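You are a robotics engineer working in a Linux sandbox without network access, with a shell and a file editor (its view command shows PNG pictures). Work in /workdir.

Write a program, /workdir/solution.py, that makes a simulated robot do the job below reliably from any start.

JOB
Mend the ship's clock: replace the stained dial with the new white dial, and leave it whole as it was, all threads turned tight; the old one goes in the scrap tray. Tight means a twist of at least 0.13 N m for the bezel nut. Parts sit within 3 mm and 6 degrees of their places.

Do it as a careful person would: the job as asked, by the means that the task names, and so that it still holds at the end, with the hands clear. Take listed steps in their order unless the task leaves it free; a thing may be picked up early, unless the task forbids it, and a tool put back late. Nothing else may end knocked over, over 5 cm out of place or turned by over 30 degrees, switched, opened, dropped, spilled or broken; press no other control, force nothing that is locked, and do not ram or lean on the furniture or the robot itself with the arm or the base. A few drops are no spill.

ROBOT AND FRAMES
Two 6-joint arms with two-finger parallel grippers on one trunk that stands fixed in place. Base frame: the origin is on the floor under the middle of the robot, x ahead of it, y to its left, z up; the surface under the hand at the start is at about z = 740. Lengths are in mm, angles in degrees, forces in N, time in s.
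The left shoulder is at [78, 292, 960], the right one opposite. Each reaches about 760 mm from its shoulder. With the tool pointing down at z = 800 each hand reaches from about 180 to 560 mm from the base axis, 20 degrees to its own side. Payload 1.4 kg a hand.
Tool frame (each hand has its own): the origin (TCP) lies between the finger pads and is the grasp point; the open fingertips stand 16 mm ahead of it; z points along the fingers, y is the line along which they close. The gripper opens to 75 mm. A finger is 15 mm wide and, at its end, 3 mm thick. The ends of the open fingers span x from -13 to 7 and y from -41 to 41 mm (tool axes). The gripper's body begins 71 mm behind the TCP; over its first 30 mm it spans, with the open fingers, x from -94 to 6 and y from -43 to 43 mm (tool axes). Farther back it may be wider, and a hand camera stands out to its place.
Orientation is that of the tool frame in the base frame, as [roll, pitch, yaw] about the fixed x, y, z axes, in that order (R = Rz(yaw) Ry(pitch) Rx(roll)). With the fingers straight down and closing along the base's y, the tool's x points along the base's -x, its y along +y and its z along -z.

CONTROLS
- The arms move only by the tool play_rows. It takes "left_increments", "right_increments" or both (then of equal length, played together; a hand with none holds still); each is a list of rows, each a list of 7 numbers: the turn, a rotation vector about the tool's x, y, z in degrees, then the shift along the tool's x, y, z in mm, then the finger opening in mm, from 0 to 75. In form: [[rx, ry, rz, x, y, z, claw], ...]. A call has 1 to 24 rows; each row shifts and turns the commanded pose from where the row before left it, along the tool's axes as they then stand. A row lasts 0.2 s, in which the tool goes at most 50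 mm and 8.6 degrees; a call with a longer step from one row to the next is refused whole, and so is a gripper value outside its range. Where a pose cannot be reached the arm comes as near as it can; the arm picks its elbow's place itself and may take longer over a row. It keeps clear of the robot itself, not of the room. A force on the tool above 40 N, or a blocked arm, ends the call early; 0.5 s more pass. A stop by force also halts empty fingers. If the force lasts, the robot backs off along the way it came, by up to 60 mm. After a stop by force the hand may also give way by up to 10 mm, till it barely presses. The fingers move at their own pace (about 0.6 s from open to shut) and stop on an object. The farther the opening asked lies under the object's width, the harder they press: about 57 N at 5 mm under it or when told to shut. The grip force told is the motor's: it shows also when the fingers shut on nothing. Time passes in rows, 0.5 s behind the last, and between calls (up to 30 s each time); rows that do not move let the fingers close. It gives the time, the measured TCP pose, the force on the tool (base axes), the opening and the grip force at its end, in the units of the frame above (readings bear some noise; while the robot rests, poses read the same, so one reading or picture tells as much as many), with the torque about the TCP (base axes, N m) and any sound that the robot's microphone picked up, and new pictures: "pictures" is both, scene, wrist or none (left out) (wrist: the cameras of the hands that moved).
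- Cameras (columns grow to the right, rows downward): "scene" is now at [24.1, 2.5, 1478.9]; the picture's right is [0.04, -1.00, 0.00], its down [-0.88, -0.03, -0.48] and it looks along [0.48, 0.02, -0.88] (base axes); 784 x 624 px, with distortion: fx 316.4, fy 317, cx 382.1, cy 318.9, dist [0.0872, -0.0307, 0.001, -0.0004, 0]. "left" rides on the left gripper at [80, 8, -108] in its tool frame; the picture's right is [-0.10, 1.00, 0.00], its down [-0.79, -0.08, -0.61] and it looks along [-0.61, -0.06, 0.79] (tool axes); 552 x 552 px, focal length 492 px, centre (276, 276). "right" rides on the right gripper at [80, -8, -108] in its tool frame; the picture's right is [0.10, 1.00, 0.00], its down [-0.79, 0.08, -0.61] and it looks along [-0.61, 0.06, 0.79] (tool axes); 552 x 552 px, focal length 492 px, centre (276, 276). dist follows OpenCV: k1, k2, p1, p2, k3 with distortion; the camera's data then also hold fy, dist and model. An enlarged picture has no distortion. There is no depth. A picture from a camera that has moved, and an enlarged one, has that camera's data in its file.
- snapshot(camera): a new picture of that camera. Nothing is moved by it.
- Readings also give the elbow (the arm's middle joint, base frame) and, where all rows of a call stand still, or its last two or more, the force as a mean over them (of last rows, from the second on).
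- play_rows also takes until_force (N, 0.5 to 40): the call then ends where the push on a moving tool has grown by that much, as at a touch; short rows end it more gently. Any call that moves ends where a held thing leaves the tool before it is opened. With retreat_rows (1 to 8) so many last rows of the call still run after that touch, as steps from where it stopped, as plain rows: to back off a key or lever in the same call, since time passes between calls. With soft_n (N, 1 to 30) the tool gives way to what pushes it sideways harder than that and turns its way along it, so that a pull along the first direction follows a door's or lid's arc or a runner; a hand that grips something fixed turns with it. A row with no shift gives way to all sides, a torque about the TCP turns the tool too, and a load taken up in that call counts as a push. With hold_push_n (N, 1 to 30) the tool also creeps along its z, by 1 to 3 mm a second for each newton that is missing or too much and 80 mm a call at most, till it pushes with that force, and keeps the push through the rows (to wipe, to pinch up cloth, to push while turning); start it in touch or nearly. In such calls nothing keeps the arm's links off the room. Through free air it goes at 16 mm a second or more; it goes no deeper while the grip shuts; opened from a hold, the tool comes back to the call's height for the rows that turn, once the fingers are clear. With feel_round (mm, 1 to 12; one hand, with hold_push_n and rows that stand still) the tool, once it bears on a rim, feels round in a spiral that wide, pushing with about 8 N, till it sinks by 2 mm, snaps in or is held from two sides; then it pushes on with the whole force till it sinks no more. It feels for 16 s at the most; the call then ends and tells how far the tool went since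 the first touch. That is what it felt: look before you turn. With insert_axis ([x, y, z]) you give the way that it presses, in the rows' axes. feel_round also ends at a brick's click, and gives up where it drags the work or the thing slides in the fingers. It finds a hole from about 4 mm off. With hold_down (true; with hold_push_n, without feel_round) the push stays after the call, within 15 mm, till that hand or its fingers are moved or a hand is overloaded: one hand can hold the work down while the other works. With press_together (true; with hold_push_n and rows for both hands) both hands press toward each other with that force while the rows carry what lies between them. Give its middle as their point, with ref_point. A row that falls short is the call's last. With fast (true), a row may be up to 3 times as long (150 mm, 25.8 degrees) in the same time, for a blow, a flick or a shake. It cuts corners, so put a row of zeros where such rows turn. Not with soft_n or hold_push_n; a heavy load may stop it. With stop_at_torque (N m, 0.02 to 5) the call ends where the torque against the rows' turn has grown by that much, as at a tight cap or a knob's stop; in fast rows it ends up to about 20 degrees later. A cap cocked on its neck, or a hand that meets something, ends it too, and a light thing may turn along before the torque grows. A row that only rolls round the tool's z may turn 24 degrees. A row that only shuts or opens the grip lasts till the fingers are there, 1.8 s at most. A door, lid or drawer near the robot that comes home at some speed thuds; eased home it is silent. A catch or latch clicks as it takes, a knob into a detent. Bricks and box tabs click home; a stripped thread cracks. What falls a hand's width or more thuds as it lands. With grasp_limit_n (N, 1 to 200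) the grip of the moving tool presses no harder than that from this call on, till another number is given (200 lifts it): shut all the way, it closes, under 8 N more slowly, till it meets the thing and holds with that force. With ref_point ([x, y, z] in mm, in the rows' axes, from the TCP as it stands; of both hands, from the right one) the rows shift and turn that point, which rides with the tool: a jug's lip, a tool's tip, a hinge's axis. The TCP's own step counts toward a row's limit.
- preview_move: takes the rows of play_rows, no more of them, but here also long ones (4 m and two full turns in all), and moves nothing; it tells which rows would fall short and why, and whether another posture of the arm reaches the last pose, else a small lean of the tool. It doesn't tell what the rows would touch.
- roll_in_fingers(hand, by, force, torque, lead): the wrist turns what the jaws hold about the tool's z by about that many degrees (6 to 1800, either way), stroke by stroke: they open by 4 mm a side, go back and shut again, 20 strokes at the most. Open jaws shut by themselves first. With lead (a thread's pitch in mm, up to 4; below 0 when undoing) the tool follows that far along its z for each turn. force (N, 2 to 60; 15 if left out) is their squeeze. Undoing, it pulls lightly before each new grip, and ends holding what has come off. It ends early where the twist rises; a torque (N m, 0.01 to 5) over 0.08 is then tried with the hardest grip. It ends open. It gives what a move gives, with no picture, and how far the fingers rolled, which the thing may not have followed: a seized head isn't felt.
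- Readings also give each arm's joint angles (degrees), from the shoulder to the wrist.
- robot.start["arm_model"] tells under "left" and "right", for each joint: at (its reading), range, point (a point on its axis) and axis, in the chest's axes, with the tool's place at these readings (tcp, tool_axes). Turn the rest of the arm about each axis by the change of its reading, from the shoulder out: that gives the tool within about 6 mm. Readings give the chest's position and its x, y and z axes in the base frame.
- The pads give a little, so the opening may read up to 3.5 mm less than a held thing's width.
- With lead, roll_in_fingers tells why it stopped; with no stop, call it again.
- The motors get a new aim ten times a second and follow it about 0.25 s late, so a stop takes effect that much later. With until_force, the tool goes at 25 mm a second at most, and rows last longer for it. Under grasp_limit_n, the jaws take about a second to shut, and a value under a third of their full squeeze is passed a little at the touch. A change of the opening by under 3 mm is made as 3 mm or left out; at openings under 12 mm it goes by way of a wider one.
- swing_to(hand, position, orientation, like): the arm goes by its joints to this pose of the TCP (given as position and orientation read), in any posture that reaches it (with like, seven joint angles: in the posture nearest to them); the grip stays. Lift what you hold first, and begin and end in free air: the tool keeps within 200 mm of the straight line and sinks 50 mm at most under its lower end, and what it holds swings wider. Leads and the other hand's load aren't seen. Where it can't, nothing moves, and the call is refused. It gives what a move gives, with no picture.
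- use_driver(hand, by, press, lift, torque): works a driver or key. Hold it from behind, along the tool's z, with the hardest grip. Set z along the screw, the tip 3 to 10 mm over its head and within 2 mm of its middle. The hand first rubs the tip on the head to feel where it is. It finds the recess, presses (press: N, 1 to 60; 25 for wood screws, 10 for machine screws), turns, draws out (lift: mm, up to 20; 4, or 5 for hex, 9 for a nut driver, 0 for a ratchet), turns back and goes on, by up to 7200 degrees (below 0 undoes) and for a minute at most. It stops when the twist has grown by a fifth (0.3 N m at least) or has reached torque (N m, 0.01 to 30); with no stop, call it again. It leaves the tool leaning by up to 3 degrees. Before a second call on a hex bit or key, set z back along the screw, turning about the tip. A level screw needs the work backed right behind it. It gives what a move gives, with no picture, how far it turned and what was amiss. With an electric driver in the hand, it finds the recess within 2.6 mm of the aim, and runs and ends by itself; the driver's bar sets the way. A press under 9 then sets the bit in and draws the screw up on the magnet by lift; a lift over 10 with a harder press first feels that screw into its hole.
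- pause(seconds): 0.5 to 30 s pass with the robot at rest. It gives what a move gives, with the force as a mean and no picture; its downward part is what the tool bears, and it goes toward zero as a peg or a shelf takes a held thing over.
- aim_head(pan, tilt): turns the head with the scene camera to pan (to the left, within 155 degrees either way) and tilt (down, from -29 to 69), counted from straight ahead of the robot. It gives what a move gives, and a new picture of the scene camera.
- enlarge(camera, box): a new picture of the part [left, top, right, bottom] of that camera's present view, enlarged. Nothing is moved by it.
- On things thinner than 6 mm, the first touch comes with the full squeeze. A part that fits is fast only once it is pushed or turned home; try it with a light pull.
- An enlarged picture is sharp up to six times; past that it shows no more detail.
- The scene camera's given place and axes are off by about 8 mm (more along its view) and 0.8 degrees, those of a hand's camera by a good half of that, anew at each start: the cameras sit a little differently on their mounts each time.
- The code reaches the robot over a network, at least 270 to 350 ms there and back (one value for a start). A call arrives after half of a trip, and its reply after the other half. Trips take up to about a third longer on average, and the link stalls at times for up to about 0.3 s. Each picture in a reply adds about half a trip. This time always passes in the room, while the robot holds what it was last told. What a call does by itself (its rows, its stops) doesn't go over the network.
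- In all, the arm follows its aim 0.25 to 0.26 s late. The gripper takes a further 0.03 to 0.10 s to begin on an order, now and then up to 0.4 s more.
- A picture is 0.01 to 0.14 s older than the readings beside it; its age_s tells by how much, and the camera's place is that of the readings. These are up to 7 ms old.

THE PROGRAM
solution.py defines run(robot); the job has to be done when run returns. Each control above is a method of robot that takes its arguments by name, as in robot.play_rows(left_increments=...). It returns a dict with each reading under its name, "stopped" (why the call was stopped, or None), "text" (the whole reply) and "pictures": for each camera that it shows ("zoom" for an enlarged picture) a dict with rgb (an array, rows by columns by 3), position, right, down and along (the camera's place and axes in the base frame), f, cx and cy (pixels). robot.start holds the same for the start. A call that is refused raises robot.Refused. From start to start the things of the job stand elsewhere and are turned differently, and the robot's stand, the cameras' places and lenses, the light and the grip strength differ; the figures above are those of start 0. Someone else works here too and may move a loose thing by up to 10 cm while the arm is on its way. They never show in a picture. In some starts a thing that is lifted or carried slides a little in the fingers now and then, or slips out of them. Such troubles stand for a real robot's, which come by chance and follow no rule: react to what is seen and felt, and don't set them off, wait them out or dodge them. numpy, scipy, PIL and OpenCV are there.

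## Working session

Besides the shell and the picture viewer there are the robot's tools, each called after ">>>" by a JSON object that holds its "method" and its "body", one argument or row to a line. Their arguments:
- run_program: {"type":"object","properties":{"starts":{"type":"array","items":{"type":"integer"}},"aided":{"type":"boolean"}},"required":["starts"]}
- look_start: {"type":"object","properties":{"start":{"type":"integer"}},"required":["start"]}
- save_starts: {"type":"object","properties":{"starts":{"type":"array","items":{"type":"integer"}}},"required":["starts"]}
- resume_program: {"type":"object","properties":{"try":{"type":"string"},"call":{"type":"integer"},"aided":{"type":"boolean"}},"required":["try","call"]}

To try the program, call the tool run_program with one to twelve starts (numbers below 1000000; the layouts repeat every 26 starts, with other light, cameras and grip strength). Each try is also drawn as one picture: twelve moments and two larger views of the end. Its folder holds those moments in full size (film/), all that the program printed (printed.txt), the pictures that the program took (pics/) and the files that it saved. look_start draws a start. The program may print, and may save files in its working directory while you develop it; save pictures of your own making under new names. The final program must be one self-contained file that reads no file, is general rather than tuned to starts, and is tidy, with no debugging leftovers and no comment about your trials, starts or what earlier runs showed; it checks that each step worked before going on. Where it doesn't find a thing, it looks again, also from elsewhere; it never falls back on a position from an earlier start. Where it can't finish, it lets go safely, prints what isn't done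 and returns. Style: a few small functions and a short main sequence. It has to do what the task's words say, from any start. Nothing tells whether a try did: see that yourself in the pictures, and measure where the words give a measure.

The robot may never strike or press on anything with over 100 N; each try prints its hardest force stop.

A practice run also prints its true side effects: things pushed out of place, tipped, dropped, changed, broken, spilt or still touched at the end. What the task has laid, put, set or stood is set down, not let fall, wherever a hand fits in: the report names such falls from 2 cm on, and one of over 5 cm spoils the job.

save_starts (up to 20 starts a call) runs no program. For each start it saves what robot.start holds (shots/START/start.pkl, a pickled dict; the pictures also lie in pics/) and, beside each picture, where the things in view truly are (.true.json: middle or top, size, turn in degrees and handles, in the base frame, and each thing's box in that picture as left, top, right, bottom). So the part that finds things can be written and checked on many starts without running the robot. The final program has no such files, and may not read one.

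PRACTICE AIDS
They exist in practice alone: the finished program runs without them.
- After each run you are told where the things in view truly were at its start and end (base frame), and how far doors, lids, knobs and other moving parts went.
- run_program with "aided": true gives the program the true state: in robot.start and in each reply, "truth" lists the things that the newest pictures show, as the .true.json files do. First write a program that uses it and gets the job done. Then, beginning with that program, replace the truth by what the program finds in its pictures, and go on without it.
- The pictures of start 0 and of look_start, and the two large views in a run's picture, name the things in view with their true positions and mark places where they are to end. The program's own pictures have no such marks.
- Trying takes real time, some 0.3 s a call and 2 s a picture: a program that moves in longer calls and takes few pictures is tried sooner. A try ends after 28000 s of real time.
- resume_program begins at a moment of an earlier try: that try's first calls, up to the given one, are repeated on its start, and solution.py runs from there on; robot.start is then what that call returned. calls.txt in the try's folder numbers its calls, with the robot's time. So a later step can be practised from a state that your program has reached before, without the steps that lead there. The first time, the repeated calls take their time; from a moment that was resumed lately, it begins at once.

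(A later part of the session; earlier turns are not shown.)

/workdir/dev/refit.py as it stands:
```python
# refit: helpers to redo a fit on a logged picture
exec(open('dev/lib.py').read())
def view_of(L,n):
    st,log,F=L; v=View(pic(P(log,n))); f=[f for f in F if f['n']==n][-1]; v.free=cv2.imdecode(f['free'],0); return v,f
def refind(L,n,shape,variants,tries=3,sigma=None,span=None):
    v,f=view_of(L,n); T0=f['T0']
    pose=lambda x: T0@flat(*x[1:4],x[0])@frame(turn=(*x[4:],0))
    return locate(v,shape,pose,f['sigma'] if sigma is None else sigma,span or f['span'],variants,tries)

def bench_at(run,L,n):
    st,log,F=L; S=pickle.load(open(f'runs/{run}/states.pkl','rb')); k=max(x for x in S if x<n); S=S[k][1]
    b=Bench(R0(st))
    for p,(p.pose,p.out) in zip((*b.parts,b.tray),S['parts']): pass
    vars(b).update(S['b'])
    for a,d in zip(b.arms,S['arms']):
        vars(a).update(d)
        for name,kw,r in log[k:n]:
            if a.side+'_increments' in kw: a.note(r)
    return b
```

```bash
cd /workdir && cat src/g_nut.py src/h_main.py
```

```text
# ---------------------------------------------------------------- the nuts

HOLD = 6.0  # the fingertips are aimed this far over the foot of a nut that they turn


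class Thread:
    """A nut on its stud, and the strokes of the hand that turns it. Way 1 undoes it, way -1 does it up."""

    def __init__(self, bench, nut):
        self.bench, self.nut, self.sag = bench, nut, 0
        place, best = bench.clock @ nut.home, -99
        for lean in (0, 6, 10, 15, 20, 26, 32):
            for arm in bench.handiest(place):
                run = []
                for heading in arm.outward(place[:, 3]) + np.arange(-112, 113, 4) if 228 - 3 * lean > best else ():
                    tool = tips_at(apply(place, (0, 0, HOLD)), heading, lean)
                    run = run + [heading] if bench.allows(arm, nut, tool, 2) else []
                    if len(run) > 15 and 4 * len(run) - 3 * lean > best:
                        best, self.arm, self.lean, self.ends = 4 * len(run) - 3 * lean, arm, lean, (run[0], run[-1])
        if best == -99:
            raise Trouble('a nut is out of reach')
        self.span = self.ends[1] - self.ends[0]

    def tool(self, heading, height=0):
        height += self.nut.out + HOLD + self.lean / 15 + self.sag
        return tips_at(apply(self.bench.clock @ self.nut.home, (0, 0, height)), heading, self.lean)

    def level(self):
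        """Aim higher or lower from now on, if the hand has left its height."""
        miss = apply(self.tool(0, -self.sag) - self.arm.pose(), (0, 0, TIP))[2]
        self.sag = np.clip(self.sag + 0.5 * miss, -8, 8)

    def arc(self, way, height):
        headings = np.linspace(*self.ends[::way], int(self.span / 23) + 2)[1:]
        self.arm.along([self.tool(heading, height) for heading in headings] + [self.tool(headings[-1])])

    def turn(self, way, height=0):
        self.arm.wait(1, 0)
        self.nut.out = float(np.clip(self.nut.out + way * PITCH * self.span / 360, 0, THREAD))
        self.arc(way, height)

    def back(self, way):
        self.arm.wait(1, self.nut.opening)
        self.arc(-way, 3)

    def approach(self, heading):
        bench, arm = self.bench, self.arm
        bench.retire(arm)
        arm.claw = self.nut.opening
        arm.travel(self.tool(heading, 28))
        for heights in ((14,), (6, 0)):
            bench.watch(arm)
            for height in heights:
                arm.ease(self.tool(heading, height))
        self.sag = 0.6 * ((arm.aim - arm.read)[2, 3] + 2)

    def comes_off(self, heading):
        """Pull lightly at the gripped nut."""
        arm = self.arm
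        arm.go(fast=True)
        before = arm.pose()
        arm.along(self.tool(heading, height) for height in (5, 10, 13, 13))
        arm.go()
        if arm.pose()[2, 3] - before[2, 3] > 4:
            self.nut.arm, self.nut.held = arm, inv(before) @ self.bench.pose(self.nut)
            return True
        arm.along([self.tool(heading)])
        return False

    def undo(self):
        arm = self.arm
        self.approach(self.ends[0])
        for count in range(int(360 * 12 / self.span)):
            self.turn(1)
            if self.nut.out == THREAD and self.comes_off(self.ends[1]):
                return
            self.back(1)
            arm.go(fast=True)
            if count % 4 == 0:
                self.bench.watch(arm)
            self.level()
        raise Trouble('a nut does not come off')

    def do_up(self):
        arm, nut = self.arm, self.nut
        self.approach(self.ends[1])
        for count in range(int(360 * 12 / self.span)):
            self.turn(-1, -4 if nut.out > THREAD - 1 else 0)
            self.back(-1)
            if not arm.play(fast=True, grasp_limit_n=30, stop_at_torque=0.14) and self.tighten():
                return self.verify()
            if count % 4 == 0:
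                self.bench.watch(arm)
            self.level()
        raise Trouble('a nut does not come tight')

    def rewind(self):
        """Open, and turn back from wherever a stroke has stopped."""
        arm, (last, first) = self.arm, self.ends
        arm.wait(1, self.nut.opening)
        here = last + (heading_of(arm.pose()) - last + 20) % 360 - 20
        arm.along(self.tool(heading) for heading in np.linspace(here, first, 11))
        arm.go(fast=True, grasp_limit_n=200)

    def tighten(self):
        """Take a fresh grip and turn slowly; tells whether the nut has come tight."""
        arm, (last, first) = self.arm, self.ends
        self.rewind()
        arm.grip(0)
        arm.along(self.tool(heading) for heading in np.arange(first, max(last, first - 110), -5))
        tight = not arm.play(stop_at_torque=0.25) and 'torque' in arm.reply['stopped']
        self.rewind()
        return tight

    def verify(self):
        """See that the tight nut is down on the bezel."""
        bench, arm, nut = self.bench, self.arm, self.nut
        arm.move(up(25) @ arm.pose(), 8)
        nut.out = 0.0
        bench.watch(arm)
        if bench.gauge(arm, nut) is None or nut.out > 2:
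            raise Trouble('a nut is not down on the bezel')
        nut.out = 0.0


# ---------------------------------------------------------------- the steps of the job

def put_aside(bench, part):
    bench.carry(part, bench.spots(part))
    bench.lay(part, bench.destination(part, bench.spots(part)))


def set_right(bench, part):
    """Bring a part that has fallen to stand on the mat. A tumbled one is taken leaning back and set down leaning forward."""
    for _ in range(6):
        if not part.astray:
            return
        goals = bench.spots(part, turn_up=True)
        if part.tumbled() and any(bench.plans(part, goals)):
            bench.carry(part, goals)
            bench.lay(part, bench.destination(part, goals))
        else:
            put_aside(bench, part)
    raise Trouble(f'the {part.name} does not stand upright')


def unscrew(bench, nut):
    if nut.pose is None:
        Thread(bench, nut).undo()
        bench.lift(nut)
        bench.inspect(nut)
        bench.lay(nut, bench.destination(nut, bench.spots(nut)))


def take_off(bench, part):
    if part.pose is None:
        put_aside(bench, part)


def scrap(bench, dial):
    def goals(arm, grip):
        return turned(up(4) @ bench.tray.pose, arm, grip)

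    def in_tray():
        return abs((inv(bench.tray.pose) @ bench.pose(dial))[:2, 3]).max() < 24
    if not in_tray():
        fetch(bench, dial, goals)
        bench.seek(bench.tray)
        bench.lay(dial, bench.destination(dial, goals))
    bench.seek(bench.tray)
    if not in_tray():
        raise Trouble('the stained dial is not in the tray')


def fetch(bench, part, goals):
    """Take a part up for one of the goals; if no grip serves, by way of another place on the mat."""
    for _ in range(3):
        if any(bench.plans(part, goals)):
            break
        part.astray = part.pose is not None
        put_aside(bench, part)
        set_right(bench, part)
    bench.carry(part, goals)


def install(bench, part):
    if part is bench.new and part.pose is not None:
        bench.seek(part)
    fetch(bench, part, lambda arm, grip: [bench.clock @ part.home])
    bench.seat(part, part.home)


def screw_on(bench, nut):
    def goals(arm, grip):
        return turned(bench.clock @ up(THREAD) @ nut.home, arm, grip)
    if nut.pose is not None:
        nut.out = THREAD
        fetch(bench, nut, goals)
        bench.seat(nut, inv(bench.clock) @ bench.destination(nut, goals))
    Thread(bench, nut).do_up()


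def take_stock(bench, part):
    """Find the clock and the other loose things anew, and clear away those that crowd a part."""
    bench.meet(bench.handiest(bench.clock)[0], (3, 3))
    edges = apply(bench.pose(part), part.shape.edges[:, :3])
    for other in sorted(bench.loose(part), key=lambda other: -other.size):
        if bench.search(other) and other in bench.loose() and other not in (bench.tray, bench.old):
            if other.shape.placed(other.pose).holds(edges, 30).any():
                put_aside(bench, other)


def attempt(bench, step, part):
    """Do a step. After a mishap, set down what is held, find the part and try again."""
    for count in range(7):
        try:
            if count:
                bench.let_go()
                if count in (2, 5):
                    take_stock(bench, part)
                bench.seek(part)
            set_right(bench, part)
            return step(bench, part)
        except (Trouble, bench.robot.Refused) as trouble:
            print(f'{step.__name__}: {trouble}')
    raise Trouble(f'{step.__name__} has failed for the {part.name}')


def look_round(bench):
    for pan, tilt in ((0, 55), (8, 58), (-8, 52)):
        try:
            return bench.begin(pan, tilt)
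        except Trouble as trouble:
            print(f'look_round: {trouble}')
    raise Trouble('the things of the job were not found')


def job(bench):
    return ([(unscrew, nut) for nut in bench.nuts] + [(take_off, part) for part in (bench.bezel, bench.minute, bench.hour)]
            + [(scrap, bench.old)] + [(install, part) for part in (bench.new, bench.hour, bench.minute, bench.bezel)]
            + [(screw_on, nut) for nut in bench.nuts])


def run(robot):
    bench = Bench(robot)
    steps = job(bench)
    try:
        look_round(bench)
        while steps:
            attempt(bench, *steps[0])
            del steps[0]
        print('The clock is mended.')
    except Trouble as trouble:
        print(f'{trouble}. Not done:', ', '.join(f'{step.__name__} ({part.name})' for step, part in steps))
        bench.let_go()
    bench.retire()
```

```bash
cd /workdir && sed -n 250,286p src/f_job.py; ls dev; cat dev/tail.py dev/x0.py dev/x2.py dev/x5.py dev/sub.py
```

```text
        quality, pose = arm.find(view, part, home, (1, 4, 1.5, 20), 4, part.turns(6), (0, 3, 6, 9))
        if quality < 0.55 or norm(pose[:2, 3] - home[:2, 3]) > 4:
            return None
        self.found(arm, part, view, pose, 20)
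        off, part.pose, part.astray = inv(home) @ part.pose, None, False
        part.out = float(np.clip(off[2, 3], 0, THREAD)) if part in self.nuts else 0.0
        return off

    def inspect(self, part):
        """Look at how a part sits in the fingers; if the fit is poor, try whether it has slid or tilted."""
        arm = part.arm
        guess = arm.pose() @ part.held
        view = self.view_of(arm, part, guess, 8)
        loose, heights = ((2, 0.1, 1.5, 12), (0,)) if part.small else ((2, 1.5, 4, 6), (0, -3, 3))
        quality, pose = arm.find(view, part, guess, loose, 6, part.turns(6, guess), heights)
        if quality < 0.55:
            slid = arm.find(view, part, guess, (4, 3, 8, 12), 10, part.turns(2), (-8, -4, 0, 4), range(-12, 13, 6))
            quality, pose = slid if slid[0] > quality + 0.1 else (quality, pose)
        if not part.gripped() or (quality < 0.45 and not part.tumbled()):
            raise Trouble(f'the {part.name} is not in the fingers')
        self.found(arm, part, view, pose, 20)
        part.held = inv(arm.pose()) @ part.pose

    def visit(self, part, place):
        """Bring a hand over a place, and spot a thing from there."""
        load = next((other for other in self.parts if other.arm), None)
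        aside = frame((0, 1.3 * load.held[1, 3] if load else 0, 0))
        for arm in [load.arm] if load else self.handiest(place):
            out = arm.outward(place[:, 3])
            tool = arm.aloft(tips_at((*(place[:2, 3] - polar(40, out)), SAFE), out, 10) @ aside)
            if arm.room(tool) > 1 and not self.table.hit_by(apply(tool, hand_points(75))):
                self.retire(arm)
                arm.claw = 0 if load else 75
                arm.travel(tool)
                return self.spot(arm, part, place)
        return 0

aim.py
base0.py
bias.py
blue.py
blue2.py
cover.py
e1.py
e2.py
e3.py
f3.py
fake.py
fake2.py
fing0.py
fing1.py
fing2.py
fingm.py
flip0.py
geo1.py
joints.py
kin.py
kin1.py
lib.py
lows.py
moved.py
n1.py
offline.py
pops.py
prys.py
refit.py
rel.py
roll.py
slides.py
slips.py
spot.py
spot2.py
spot_dbg.py
spy2.py
strokes.py
sub.py
t1.py
t2.py
t3.py
t4.py
t5.py
t6.py
t7.py
tail.py
thr.py
tray24.py
upt.py
vis.py
w1.py
x0.py
x1.py
x2.py
x3.py
x4.py
x5.py
x6.py

# ======== dev harness
import pickle, time, os
np.set_printoptions(precision=2, suppress=True, linewidth=170)
FITS = []
import builtins
LOGF = open('log.txt', 'w')
def print(*a, **k):
    k.pop('flush', 0); builtins.print(*a, **k, file=LOGF, flush=True)
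class Rec:
    def __init__(s, robot, replay=None, upto=0):
        s.robot = robot; s.log = []; s.Refused = robot.Refused; s.old = []; s.n = 0
        s.start = robot.start
        if replay:
            s.start, old = pickle.load(open('/workdir/runs/%s/log.pkl' % replay, 'rb'))[:2]
            s.old = old[:upto]
        s.truth = s.start.get('truth'); s.t = 0
    def __getattr__(s, name):
        def f(**k):
            s.n += 1
            if s.n <= len(s.old):
                n0, k0, r0 = s.old[s.n-1]
                assert n0 == name, (s.n, n0, name)
                s.log.append((n0, k0, r0)); r = dict(r0)
                r['pictures'] = {c: dict(p, rgb=cv2.imdecode(p['rgb'], 1)) for c, p in r0['pictures'].items()}
                if s.n == len(s.old): print('---- live from here')
            else:
                try: r = getattr(s.robot, name)(**k); r0 = dict(r)
                except s.Refused as e: print('   [%d REFUSED] %s' % (s.n, e)); s.n -= 1; raise
                r0['pictures'] = {c: dict(p, rgb=cv2.imencode('.png', p['rgb'])[1]) for c, p in r['pictures'].items()}
                s.log.append((name, k, r0))
            s.truth = r.get('truth', s.truth); s.t = r.get('time_s', s.t)
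            extra = [l for l in r['text'].split('\n') if not l.startswith(('time_s', 'left_', 'right_', 'chest', 'head', 'left joints', 'right joints')) and 'times; it has' not in l and l.strip() and l != 'taken']
            if extra: print('   [%d %s]' % (s.n, name), ' | '.join(extra)[:400])
            return r
        return f
    def save(s):
        pickle.dump((s.start, s.log, FITS), open('log.pkl', 'wb'))
    def true(s, *names):
        return [(x['name'], [int(v) for v in x['centre']], int(x['yaw']), x['tilt']) for x in (s.truth or []) if 'centre' in x and any(n in x['name'] for n in names)]
REC = None
_locate = locate
def locate(view, shape, pose, sigma, span, *a, **k):
    q, x = _locate(view, shape, pose, sigma, span, *a, **k)
    T = pose(x); E = shape.seen(T); uv = view.project(T, E)[0]
    FITS.append(dict(n=REC.n, q=q, x=x, T=T, T0=pose(0*x), uv=uv.astype(np.float32), ok=view.shows(uv), free=cv2.imencode('.png', view.free)[1], sigma=sigma, span=span))
    print('      fit@%d q=%.2f n=%d' % (REC.n, q, view.shows(uv).sum()), x)
    return q, x
T00 = time.time()
def say(*a): print('[%d %.0fs %.0fr]' % (REC.n, REC.t, time.time()-T00), *a, flush=True)
def st(arm, tag=''):
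    P = arm.pose(); r = arm.reply; h = arm.side
    say(tag, 'tip', apply(P, (0, 0, TIP)) - (0, 0, TABLE), 'head %.1f' % heading_of(P), 'z', np.degrees(P[:2, 2]), 'aim-read', arm.aim[:3, 3]-arm.read[:3, 3], 'F', r.get(h+'_mean force', r[h+'_force']), 'T', r[h+'_wrist_torque'], 'w', arm.width, r[h+'_grip_force'])
def run(robot):
    global REC
    REC = Rec(robot, *globals().get('REPLAY', ()))
    import traceback
    try: main(REC)
    except Exception:
        print(traceback.format_exc()); builtins.print(traceback.format_exc()[-300:])
    finally:
        say('end'); REC.save(); builtins.print('calls', REC.n, 'sim', REC.t, 'real', int(time.time()-T00))
def begin(robot):
    left, right = Arm(robot, 'left'), Arm(robot, 'right')
    T = robot.start['truth']
    c = np.mean([x['centre'] for x in T if x['name'] == 'bezel nut'], 0)
    clock = flat(c[0], c[1], TABLE, T[0]['yaw'])
    right.move(tips_at((280, -330, 960), 0))
    whole = CASE + BEZEL.raised(44) + DIAL.raised(44)
    for k in range(3): whole = whole + on_post(NUT, k, 76)
    a = bearing(c[:2]-left.base)
    left.move(tips_at((*(c[:2]-polar(70, a)), TABLE+150), a))
    v = left.look(); free = v.free.copy(); left.find_mount(v)
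    v = left.look()
    clock = left.sight(v, whole, clock, (1, .5), 2, 35, [(0,0,0,0,0,0,i,j,k) for i in (-3,0,3) for j in (-3,0,3) for k in (-3,3)], 4)
    left.move(tips_at((*(c[:2]-polar(35, a)), TABLE+110), a))
    clock = left.sight(left.look(), whole, clock)
    say(left.offset, unframe(clock))
    return left, right, clock, whole, a

LAY = {(380, 77): 0, (487, 65): 1, (390, 77): 2, (390, 44): 3, (324, -9): 4, (368, -29): 5, (273, 100): 6, (362, -40): 7, (373, 98): 8, (407, 48): 9, (367, 73): 10, (319, 55): 11, (440, 74): 12, (452, 47): 13, (269, 45): 14, (321, 9): 15, (494, 72): 16, (489, 79): 17, (434, 115): 18, (399, 22): 19, (435, 73): 20, (452, 8): 21, (370, 48): 22, (353, 31): 23, (351, 113): 24, (381, -36): 25}
def layout(robot):
    c = robot.start['truth'][0]['centre']; return LAY[min(LAY, key=lambda k: abs(k[0]-c[0])+abs(k[1]-c[1]))]
def tr(*n): say(REC.true(*n))
def rel(part):
    return unframe(inv(B.clock @ up(part.out) @ part.home) @ part.arm.pose() @ part.held)
def trace(cls, *names):
    for name in names:
        def wrapf(f, name=name):
            def g(self, *a, **k):
                r = f(self, *a, **k)
                part = next((x for x in a if isinstance(x, Part)), getattr(self, 'nut', None))
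                arm = next((x for x in a if isinstance(x, Arm)), None) or getattr(self, 'arm', None) or (part and part.arm)
                tag = name + ' ' + (part.name if part else '') + (' -> %s' % (unframe(r) if isinstance(r, np.ndarray) else r,) if name in ('gauge', 'visit', 'tighten', 'comes_off', 'lower', 'touch_down') else '')
                if part and part.arm: tag += ' rel%s h=%.1f' % (rel(part), B.height(part))
                st(arm, tag) if arm else say(tag)
                return r
            return g
        setattr(cls, name, wrapf(getattr(cls, name)))
trace(Bench, 'take', 'lift', 'release', 'hover', 'lower', 'press', 'gauge', 'visit', 'guide')
trace(Thread, 'approach', 'comes_off', 'tighten')
_play = Arm.play
def play(self, **k):
    import sys
    n = len(self.rows); ok = _play(self, **k); f = sys._getframe(2); caller = f.f_code.co_name
    if caller in ('lift', 'press'): p = next(p for p in B.parts if p.arm is self); say('  %s rows %d' % (caller, n), rel(p), 'h=%.1f' % B.height(p), 'F', self.reply[self.side+'_force'])
    elif caller == 'touch_down': st(self, '  touch')
    elif k.get('stop_at_torque') or k.get('fast'): say('  stroke', ok, apply(self.pose(), (0, 0, TIP))-(0, 0, TABLE), '%.0f' % heading_of(self.pose()), self.width, self.reply['stopped'] or '')
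    return ok
Arm.play = play
def state(b):
    return dict(parts=[(p.pose, p.out) for p in (*b.parts, b.tray)], b={k: getattr(b, k) for k in ('clock', 'correction', 'clutter')},
                arms=[{k: v for k, v in vars(a).items() if k not in ('robot', 'lens', 'reply')} for a in b.arms], berth=b.berth and b.berth[2],
                table={k: v for k, v in vars(b.table).items() if k != 'view'})
_attempt = attempt; STEP = 0; STATES = {}
def attempt(b, step, part):
    global STEP
    STATES[REC.n] = (STEP, state(b)); pickle.dump(STATES, open('states.pkl', 'wb'))
    say('STEP', STEP, step.__name__, part.name); _attempt(b, step, part); STEP += 1
    say('DONE', [x for x in REC.true(part.name, 'case')], unframe(b.pose(part)))
def setup(robot):
    global B, STEP
    if 'RESUME' in globals():
        run_, n = RESUME; now = robot.start; robot.start = pickle.load(open('/workdir/runs/%s/log.pkl' % run_, 'rb'))[0]
        b = B = Bench(robot); SS = pickle.load(open('/workdir/runs/%s/states.pkl' % run_, 'rb')); k = max(x for x in SS if x <= n); STEP, S = SS[k]
        for p, (p.pose, p.out) in zip((*b.parts, b.tray), S['parts']): pass
        vars(b).update(S['b']); b.berth = (0, 0, S['berth']) if S['berth'] is not None else None
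        for a, d in zip(b.arms, S['arms']):
            vars(a).update(d)
            if k != n: a.note(now); a.aim = a.read
        b.table = Survey.__new__(Survey); vars(b.table).update(S['table'])
    else:
        b = B = Bench(robot); look_round(b); say('begun', unframe(b.clock), [a.offset for a in b.arms]); tr('case', 'white')
    return b
def main(robot):
    b = setup(robot)
    try:
        for step, part in job(b)[STEP:]: attempt(b, step, part)
        say('ALL DONE'); builtins.print('ALL DONE')
    except Trouble as e: say('GAVE UP', e); builtins.print('GAVE UP', e); b.let_go()
    b.retire()
_seek = Bench.seek
def seek(b, part):
    try: _seek(b, part)
    finally:
        T = b.pose(part); say('SEEK', part.name, T[:3, 3], 'yaw %.0f tilt %.0f' % (yaw_of(T), tilt_of(T)), 'home' if part.pose is None else 'ASTRAY' if part.astray else '', REC.true(part.name))
Bench.seek = seek
DROPS = {2: [('take_off', 'minute hand', 25), ('install', 'hour hand', 20), ('install', 'bezel', 20)],
         13: [('take_off', 'hour hand', 30), ('install', 'white dial', 25), ('install', 'minute hand', 30)],
         22: [('take_off', 'minute hand', 42), ('scrap', 'stained dial', 40), ('install', 'minute hand', 15)],
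         10: [('take_off', 'bezel', 35), ('install', 'hour hand', 38), ('screw_on', 'bezel nut', 45)],
         19: [('unscrew', 'bezel nut', 62), ('take_off', 'hour hand', 14), ('install', 'minute hand', 110)]}
_attempt2 = attempt; NOW = None; PLAN5 = []
def attempt(b, step, part):
    global NOW
    NOW = step.__name__; _attempt2(b, step, part)
_inspect = Bench.inspect
def inspect(b, part):
    import sys
    _inspect(b, part)
    hit = [d for d in PLAN5 if d[:2] == (NOW, part.name)]
    if hit and sys._getframe(1).f_code.co_name in ('carry', 'unscrew'):
        PLAN5.remove(hit[0]); radius = hit[0][2]; rng = np.random.default_rng(radius + len(PLAN5))
        arm = part.arm; c = b.clock[:2, 3]; way = rng.uniform(0, 360)
        xy = c + polar(radius, bearing(arm.base - c) + rng.uniform(-70, 70) + (180 if radius < 40 and rng.random() < .5 else 0))
        head = arm.outward(xy); off = apply(tips_at((0, 0, 0), head, 0) @ part.held, (0, 0, 0))[:2]
        arm.travel(tips_at((*(xy - off - polar(15, way)), SAFE), head, 0))
        arm.toward(tips_at((*(xy - off - polar(8, way)), SAFE), head, 0), 8); arm.claw = part.opening
        arm.toward(tips_at((*(xy - off + polar(15, way)), SAFE), head, 0), 8); arm.wait(4); arm.play()
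        say('DROPPED', part.name, xy); raise Trouble('dropped on purpose')
Bench.inspect = inspect
_main = main
def main(robot):
    PLAN5.extend(DROPS.get(layout(robot), [])); _main(robot)
def sub(f,a,b,n=1):
    s=open('/workdir/src/'+f).read(); assert s.count(a)>=1,(f,a); assert n!=1 or s.count(a)==1,(f,a,s.count(a)); open('/workdir/src/'+f,'w').write(s.replace(a,b))
def redef(f,name,new):
    """replace a whole def (method or function)"""
    import re
    s=open('/workdir/src/'+f).read(); m=list(re.finditer(r'^( *)def %s\('%name,s,re.M)); assert len(m)==1,(name,len(m)); m=m[0]
    e=re.compile(r'\n\n+(?= {0,%d}\S)'%len(m.group(1))).search(s,m.end()); end=e.start()+1 if e else len(s.rstrip('\n'))+1
    open('/workdir/src/'+f,'w').write(s[:m.start()]+new.lstrip('\n')+s[end:])
```

```bash
cd /workdir && cat dev/upt.py; cat dev/fake.py; cat lg.sh; cat ov.py; ls runs | tail -30
```

```text
exec(open('dev/refit.py').read())
import re
twin=Part('bezel',UPTURNED,80,120,rise=20,width=18)
for run in sorted(glob.glob('runs/02[78]_start*'))[int(sys.argv[1])::2]:
    txt=open(run+'/log.txt').read(); ns=[int(n) for n in re.findall(r'\[(\d+) \S+ \S+\] visit bezel -> True',txt)]
    if not ns: continue
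    run=run[5:]; L=load(run)
    for n in ns[:4]:
        v,f=view_of(L,n); b=bench_at(run,L,n); s=L[1][n-1][1]['camera']; arm=[a for a in b.arms if a.side==s][0]
        f=max([f for f in L[2] if f['n']==n],key=lambda f:f['q']); pose=arm.pose()@arm.mount@f['T']
        if pose[2,3]>TABLE+15: continue
        place=flat(*pose[:2,3],TABLE,0); o=[]
        for part in (b.bezel,twin):
            q,p=arm.find(v,part,place,(45,6,1,60),45,part.turns(99),(-5,0,5,10)); o.append('%.2f yaw %.0f z %.0f'%(q,yaw_of(p),p[2,3]))
        print(run,n,[x['tilt'] for x in L[1][n-1][2]['truth'] if 'glazed' in x['name']],o,flush=True)
# a perfect robot with blind vision, to test the logic offline
exec(open('dev/offline.py').read().split("Bench.retire=")[0])
class Fake(Rb):
    Refused=RuntimeError
    def __init__(s,k):
        Rb.__init__(s,k); s.a={h:Arm(s,h) for h in ('left','right')}; s.T={h:a.read for h,a in s.a.items()}; s.w={h:75 for h in s.a}; s.t=0; s.n=0; s.q={h:a.q for h,a in s.a.items()}; s.pics=0
    def reply(s):
        r=dict(stopped=None,text='')
        for h,a in s.a.items():
            q=np.zeros(7); q[JOINTS]=s.q[h]
            r.update({h+'_position':s.T[h][:3,3],h+'_orientation':Rotation.from_matrix(s.T[h][:3,:3]).as_euler('xyz',degrees=True),h+'_width':s.w[h],h+'_joint angles':q,h+'_force':[0,0,0],h+'_wrist_torque':[0,0,0],h+'_grip_force':0})
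        return r
    def play_rows(s,fast=False,**k):
        s.n+=1; s.t+=1
        for h,a in s.a.items():
            for row in k.get(h+'_increments',[]):
                assert norm(row[:3])<=8.6*(3 if fast else 1) and norm(row[3:6])<=50*(3 if fast else 1),row
                s.T[h]=s.T[h]@frame(row[3:6],row[:3]); s.t+=.2; s.q[h],m=a.inverse(s.T[h],s.q[h])
                rm=min((s.q[h]-a.limits[:,0]).min(),(a.limits[:,1]-s.q[h]).min(),(apply(s.T[h],BULK)[:,[0,2]]-SHELF).max(1).min())
                if (m>.5 or rm<0) and getattr(s,'w0',0)!=s.n: s.w0=s.n; print('   !! unreachable',h,s.T[h][:3,3].round(),'%.1f %.1f'%(m,rm),s.q[h].round())
                s.w[h]=row[6]
                if row[6]==0:
                    tip=apply(s.T[h],(0,0,TIP)); s.w[h]=s.cur.width
        return s.reply()
def blind():
    def look(s,*a):
        s.robot.pics+=1; return s.lens
    Arm.look=look; Arm.find_mount=lambda s:1; Bench.view_of=lambda s,arm,*a:look(arm)
    Arm.find=lambda s,v,sh,g,*a,**k:(1,g)
    globals()['dial_turn']=lambda *a:0
def fake(k):
    r=Fake(k); b=Bench(r); blind()
    T={x['name']:x for x in S[k][2] if 'centre' in x}; c=np.mean([x['centre'] for x in S[k][2] if x['name']=='bezel nut'],0)
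    Arm.touch_down=lambda s:apply(s.pose(),FINGER_HULLS[0])[:,2].min(); Arm.sight=lambda s,*a,**k:(1,flat(*c[:2],TABLE,T['clock case']['yaw']),s.offset); b.begin(0,55)
    b.new.pose=flat(*T['white dial']['centre'][:2],TABLE,T['white dial']['yaw'])
    return r,b
if __name__=='__main__':
  Bench.press=lambda s,arm:setattr(arm,'heard','snap')
  def do_up(s):
      s.approach(s.ends[1]); s.turn(-1); s.back(-1); s.arm.go(fast=True); s.tighten(); s.nut.out=0; s.verify()
  Thread.do_up=do_up
  _take=Bench.take
  def take(s,arm,part,grip):
      print(part.name[:4]+'%s%.0f'%(arm.side[0],180-tilt_of(grip)),end=' '); _take(s,arm,part,grip)
  Bench.take=take
  for k in [int(a) for a in sys.argv[1:]] or sorted(S):
    t0=time.time(); r,b=fake(k); print('==',k,end=' ')
    try:
      for step,part in job(b): r.cur=part; attempt(b,step,part)
    except Trouble as e: print('  TROUBLE',e)
    print('  calls',r.n,'pics',r.pics,'sim',int(r.t),'cpu',int(time.time()-t0))
#!/bin/bash
# lg.sh run from to [fits]
awk -v a=$2 -v b=$3 'match($0,/^ *\[([0-9]+) /){n=substr($0,RSTART,RLENGTH); gsub(/[^0-9]/,"",n); n+=0} match($0,/fit@[0-9]+/){n=substr($0,RSTART+4,RLENGTH-4)+0} n>=a && n<=b' runs/$1/log.txt | { if [ -z "$4" ]; then grep -v 'fit@'; else cat; fi; } | grep -v '  stroke' | sed -E 's/ +/ /g; s/\[ /[/g; s/ [0-9]+s [0-9]+r\]/]/; s/ T \[[^]]*\]//; s/; the commanded pose.*//' | cut -c1-${W:-200}
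import sys,pickle,cv2,numpy as np
# ov.py run cols size n1 n2 ... : pictures of calls (with fit overlays); 'a-b' ranges; prefix r = raw
st,log,F=pickle.load(open(f'runs/{sys.argv[1]}/log.pkl','rb')); cols,sz=int(sys.argv[2]),int(sys.argv[3]); ims=[]
for a in sys.argv[4:]:
    raw=a[0]=='r'; a=a.lstrip('r'); ns=range(int(a.split('-')[0]),int(a.split('-')[-1])+1)
    for n in ns:
        if n>len(log): continue
        for c,p in log[n-1][2]['pictures'].items():
            im=cv2.imdecode(p['rgb'],1)[...,::-1].copy(); k=sz/max(im.shape[:2]); im=cv2.resize(im,None,fx=k,fy=k,interpolation=cv2.INTER_AREA if k<1 else cv2.INTER_CUBIC); t=str(n)
            for j,f in enumerate([f for f in F if f['n']==n and not raw]):
                t+=' q%.2f'%f['q']
                for u,o in zip((f['uv']+.5)*k-.5,f['ok']):
                    if abs(u).max()<3000: cv2.circle(im,tuple(int(x*16) for x in u),14 if o else 8,[(255,0,255),(0,0,255),(255,255,0)][j%3] if o else (128,128,128),-1,cv2.LINE_AA,4)
            c=np.zeros((sz,sz,3),np.uint8); c[:im.shape[0],:im.shape[1]]=im; cv2.putText(c,t,(5,18),0,.55,(0,0,255),2); ims.append(c)
cols=min(cols,len(ims))
while len(ims)%cols: ims.append(ims[0]*0)
cv2.imwrite('tmp/a.png',np.vstack([np.hstack(ims[i:i+cols]) for i in range(0,len(ims),cols)]))
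025_start2
025_start22
025_start24
025_start5
025_start9
026_start9
027_start1
027_start13
027_start14
027_start15
027_start16
027_start17
027_start19
027_start2
027_start21
027_start22
027_start24
027_start6
028_start1
028_start15
028_start16
028_start24
028_start52
028_start55
028_start56
028_start57
028_start59
028_start60
028_start61
028_start62
```

```bash
cd /workdir && for r in 55 60 1; do echo == $r; grep -nE -B6 "^[a-z_]+: " runs/028_start$r/log.txt | grep -v "  stroke" | sed -E 's/ +/ /g; s/\[ /[/g; s/ T \[[^]]*\]//' | cut -c1-190 | head -24; done
```

```text
== 55
190- fit@237 q=0.77 n=199 [0.03 0.01 -0.01 0.03 0.13 0.1 0.04 0.02 -0.08]
191- fit@237 q=0.78 n=199 [0.15 0.88 -0.17 -0.02 0.15 0.06 -0.08 -0.08 0.01]
192-[237 620s 2202r] guide white dial rel[0.62 0.6 3.89 0.84 -0.1 -0.36] h=4.6 tip [421.61 1.26 49.49] head -135.3 z [0.49 0.17] aim-read [-1.69 2.04 0.31] F [5.3, -5.2, -1.0] w 3.0 59.1
193- fit@240 q=0.66 n=160 [0. -0.37 -0.11 0.05 -0.49 1.25]
194- fit@241 q=0.52 n=362 [0.01 0. -0.01 -0.06 -0.1 -0.08 -0.08 -0.06 -0.02]
195- fit@241 q=0.51 n=362 [-0.04 0.26 -0.37 -0.03 -0.1 -0.1 -0.11 -0.1 0. ]
196:install: the clock is not in its place
== 60
441-[466 1153s 4326r] tighten bezel nut -> True tip [373.45 161.95 81.98] head 88.1 z [-0.27 0.2 ] aim-read [-0.77 -0.32 1.11] F [2.0, -0.4, -0.6] w 30.1 0.1
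442- fit@468 q=0.85 n=330 [-0.03 0.01 -0.03 -0.28 0.03 -0.06 -0.09 0.2 0.11]
443- fit@469 q=0.80 n=123 [-0.01 -0.09 -0.94 2.07 0.28 -0.42]
444-[469 1155s 4333r] gauge bezel nut -> [0.73 -0.59 2.07 0.5 0.01 -0.01] tip [372.96 164.47 103.19] head 88.6 z [-0.5 0.46] aim-read [1.76 -1.26 3.63] F [0.3, 0.1, -0.5] w 30.1 0.0
445:screw_on: a nut is not down on the bezel
== 1
338-[360 904s 3265r] press rows 4 [-0.69 0.1 -1.99 -0.43 1.99 2.06] h=-2.0 F [-8.1, 3.5, 24.8]
339-[361 908s 3288r] press tip [488.86 63.56 57.72] head -75.7 z [2.66 -8.36] aim-read [-0.22 0.9 -8.8 ] F [-7.5, 4.7, -0.4] w 11.2 57.0
340-[363 912s 3302r] release minute hand
341- fit@364 q=0.82 n=682 [0.01 -0.01 -0.01 0.09 0.05 0.03 0.03 0.01 -0.02]
342- fit@365 q=0.86 n=200 [6.17 0.1 -0.43 -0.74 0.44 0.39]
343-[365 912s 3307r] gauge minute hand -> [0.44 0.03 -0.74 -0.28 0.52 6.17] tip [489.06 62.7 76.01] head -76.0 z [2.19 -8.08] aim-read [0.02 1.09 1.39] F [-0.5, 0.2, -0.8] w 23.1 0.0
344:install: the minute hand does not sit right
--
569- fit@563 q=0.73 n=588 [-0.02 -0.01 0.01 0.07 -0.07 0. 0.05 0.03 0.04]
570- fit@563 q=0.72 n=589 [-0.21 -0.54 0.04 0.04 -0.03 -0. 0.04 0.09 -0.01]
571-[563 1364s 4951r] guide bezel rel[1.2 1.96 17.47 -0.57 -2.41 1.47] h=19.5 tip [436.23 49.85 90.55] head -80.0 z [3.83 1.23] aim-read [1.89 2.17 -5.33] F [-1.8, 1.5, 1.1] w 5.2 56.7
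572-[563 1364s 4951r] lower bezel -> False rel[1.2 1.96 17.47 -0.57 -2.41 1.47] h=19.5 tip [436.23 49.85 90.55] head -80.0 z [3.83 1.23] aim-read [1.89 2.17 -5.33] F [-1.8, 1.5, 1.1] w 5.2 5
573- [564 play_rows] stopped in row 7 (left hand): the held thing left the tool; the commanded pose is now the measured one
574-[564 1369s 4965r] lift rows 7 [3.18 0.88 35.86 -1.83 -2.58 1.34] h=38.0 F [0.3, 0.6, -0.4]
575:install: stopped in row 7 (left hand): the held thing left the tool; the commanded pose is now the measured one
--
704-[672 1646s 6058r] lower bezel nut -> True rel[-4.76 5.33 2.47 1.51 1.83 -78.99] h=2.5 tip [509.2 -4.07 86.39] head 30.1 z [22.66 11.94] aim-read [-6.13 -4.45 -3.38] F [-1.4, -1.5, -0.5] 
705-[674 1652s 6076r] release bezel nut
706- fit@675 q=0.73 n=768 [-0.01 0.01 -0.01 0.05 -0. -0.02 0.03 0.1 -0.07]
707- fit@675 q=0.72 n=767 [-0.01 0.61 0.18 0.05 -0.04 0.01 0.1 0.21 -0.11]
708- fit@676 q=0.26 n=139 [-0. -0.7 0.69 -3.19 -0.38 -0.12]
709-[676 1652s 6084r] gauge bezel nut -> None tip [511.31 -3.26 101.47] head 29.5 z [22.69 11.36] aim-read [-0.34 -1.12 4.95] F [-1.2, -1.1, -0.7] w 30.4 0.0
710:screw_on: the bezel nut does not sit right
--
```

```bash
cd /workdir && python ov.py 028_start55 4 380 237 r241 241 240 && ./lg.sh 028_start55 218 262 1 | grep -v "fit@.*n=1[0-9][0-9] \[[^ ]* [^ ]* [^ ]* [^ ]* [^ ]* [^ ]*\]" | cut -c1-150 | head -40; grep -c . runs/028_start60/log.txt; ./lg.sh 028_start60 469 490 | cut -c1-170 | head -20
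```

```text
 fit@220 q=0.88 n=264 [-0.06 0.01 0.04 0.15 0.03 0.05 0.04 -0.03 0.16]
 fit@223 q=0.82 n=267 [-0.01 -0. -0.01 -0.09 0.03 -0. -0.02 0.08 0.01]
[223] guide white dial rel[-1.14 0.37 27.5 0.05 0.65 -0.51] h=28.0 tip [420.86 2.28 73.68] head -135.3 z [0.13 0.01] aim-read [-0.38 1.22 1.3 ] F [0.5
 fit@226 q=0.87 n=250 [-0.01 0. 0.01 0.09 0.01 0. -0. 0.03 0.03]
[226] guide white dial rel[0.08 -0.73 22.24 0.09 0.22 0.03] h=22.4 tip [421.21 0.98 68.61] head -134.8 z [0.48 -0.33] aim-read [-0.74 0.9 2.29] F [0.3
 fit@229 q=0.87 n=251 [0.01 -0.02 -0. 0.03 0.02 -0.03 0. 0.06 -0.04]
[229] guide white dial rel[-0.02 0.38 19.99 0.43 0.1 -0.19] h=20.3 tip [421.71 1.76 66.37] head -135.0 z [0.81 -0.15] aim-read [-0.49 0.91 2.9 ] F [0.
[229] hover white dial rel[-0.02 0.38 19.99 0.43 0.1 -0.19] h=20.3 tip [421.71 1.76 66.37] head -135.0 z [0.81 -0.15] aim-read [-0.49 0.91 2.9 ] F [0.
 fit@232 q=0.75 n=160 [-0. 0.2 -0.03 0.01 -0.34 -0.5 ]
 fit@233 q=0.84 n=240 [0. -0.04 -0.01 -0.06 0.11 -0.03 -0.01 0.07 -0.05]
[233] guide white dial rel[0.27 -0.31 11.97 0.38 -0.71 0.23] h=12.6 tip [421.33 1.25 58.51] head -134.8 z [0.87 -0.4 ] aim-read [0.15 1.94 1.53] F [5.
 fit@237 q=0.77 n=199 [0.03 0.01 -0.01 0.03 0.13 0.1 0.04 0.02 -0.08]
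 fit@237 q=0.78 n=199 [0.15 0.88 -0.17 -0.02 0.15 0.06 -0.08 -0.08 0.01]
[237] guide white dial rel[0.62 0.6 3.89 0.84 -0.1 -0.36] h=4.6 tip [421.61 1.26 49.49] head -135.3 z [0.49 0.17] aim-read [-1.69 2.04 0.31] F [5.3, -
 fit@241 q=0.52 n=362 [0.01 0. -0.01 -0.06 -0.1 -0.08 -0.08 -0.06 -0.02]
 fit@241 q=0.51 n=362 [-0.04 0.26 -0.37 -0.03 -0.1 -0.1 -0.11 -0.1 0. ]
install: the clock is not in its place
[242] lift rows 6 [-2.96 -0.2 13.87 -0.46 1.16 -0.18] h=14.8 F [5.2, -3.8, -1.4]
[243] lift rows 20 [-0.57 -1.32 32.7 -0.79 0.47 -0.1 ] h=33.4 F [-0.9, 1.4, 0.6]
[243] lift white dial rel[-0.57 -1.32 32.7 -0.79 0.47 -0.1 ] h=33.4 tip [419.96 0.98 78.23] head -135.0 z [0.2 -0.12] aim-read [0.28 1.53 2.58] F [-0.
[248] release white dial
 fit@252 q=0.97 n=275 [-0.01 4.57 0.17 0.96 0.04 -0.16]
[252] visit white dial -> True
[252] SEEK white dial [395.7 -119.93 740.96] yaw 127 tilt 0 [('white dial', [394, -113, 745], 128, 0)]
 fit@254 q=0.97 n=275 [-0.01 -0.28 -0.07 0.93 -0.03 -0.12]
[254] visit white dial -> True
[254] SEEK white dial [395.42 -120. 740.93] yaw 127 tilt 0 [('white dial', [394, -113, 745], 128, 0)]
 fit@256 q=0.82 n=220 [0. -1.25 0.53 -1.63 0.21 -0.11]
[261] take white dial rel[109.1 -106.82 -45.67 -0.17 1.06 170.82] h=-45.1 tip [367.67 -159.08 2.24] head -33.0 z [-0.71 0.6 ] aim-read [0.38 3.43 -0.2
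[262] lift rows 6 [108.73 -111.26 -29.39 0.21 2.08 170.73] h=-28.2 F [0.0, 0.4, -1.5]
524
[469] gauge bezel nut -> [0.73 -0.59 2.07 0.5 0.01 -0.01] tip [372.96 164.47 103.19] head 88.6 z [-0.5 0.46] aim-read [1.76 -1.26 3.63] F [0.3, 0.1, -0.5] w 30.1 0.0
screw_on: a nut is not down on the bezel
[476] gauge bezel nut -> [-0.81 0.01 2.19 0.37 -0.23 -0.01] tip [373. 159.82 140.77] head -33.1 z [4.3 -2.97] aim-read [0.44 -0.33 -0.35] F [-2.89, 1.18, -0.48] w 75.0 0.
[476] SEEK bezel nut [373.13 161.94 818.19] yaw -57 tilt 0 home [('bezel nut', [432, 64, 822], 106, 0), ('bezel nut', [363, 165, 822], 113, 0), ('bezel nut', [316, 198, 7
[482] approach bezel nut tip [376.71 159.84 84.36] head 88.5 z [0.11 -0.06] aim-read [-1.54 0.42 -1.78] F [0.7, 0.0, 0.3] w 30.0 0.0
 [483 play_rows] stopped in row 3 (left hand): the torque grew by the amount asked
 [486 play_rows] stopped in row 6 (left hand): the torque grew by the amount asked
[487] tighten bezel nut -> True tip [374.57 160.62 83.6 ] head 88.8 z [-0.2 -0.07] aim-read [0.61 0.05 0.22] F [2.1, -0.2, -0.2] w 30.2 0.1
[490] gauge bezel nut -> [0.53 -0.47 1.56 0.57 -0.23 -0. ] tip [370.72 163.2 103.14] head 89.4 z [-0.81 0.55] aim-read [3.28 -0.61 2.79] F [0.2, -0.7, 0.0] w 30.2 0.0
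[490] DONE [('clock case', [373, 97, 783], -56, 0), ('bezel nut', [432, 64, 822], 106, 0), ('bezel nut', [363, 165, 822], 109, 0), ('bezel nut', [316, 198, 746], -169, 0)
[490] STEP 13 screw_on bezel nut
```

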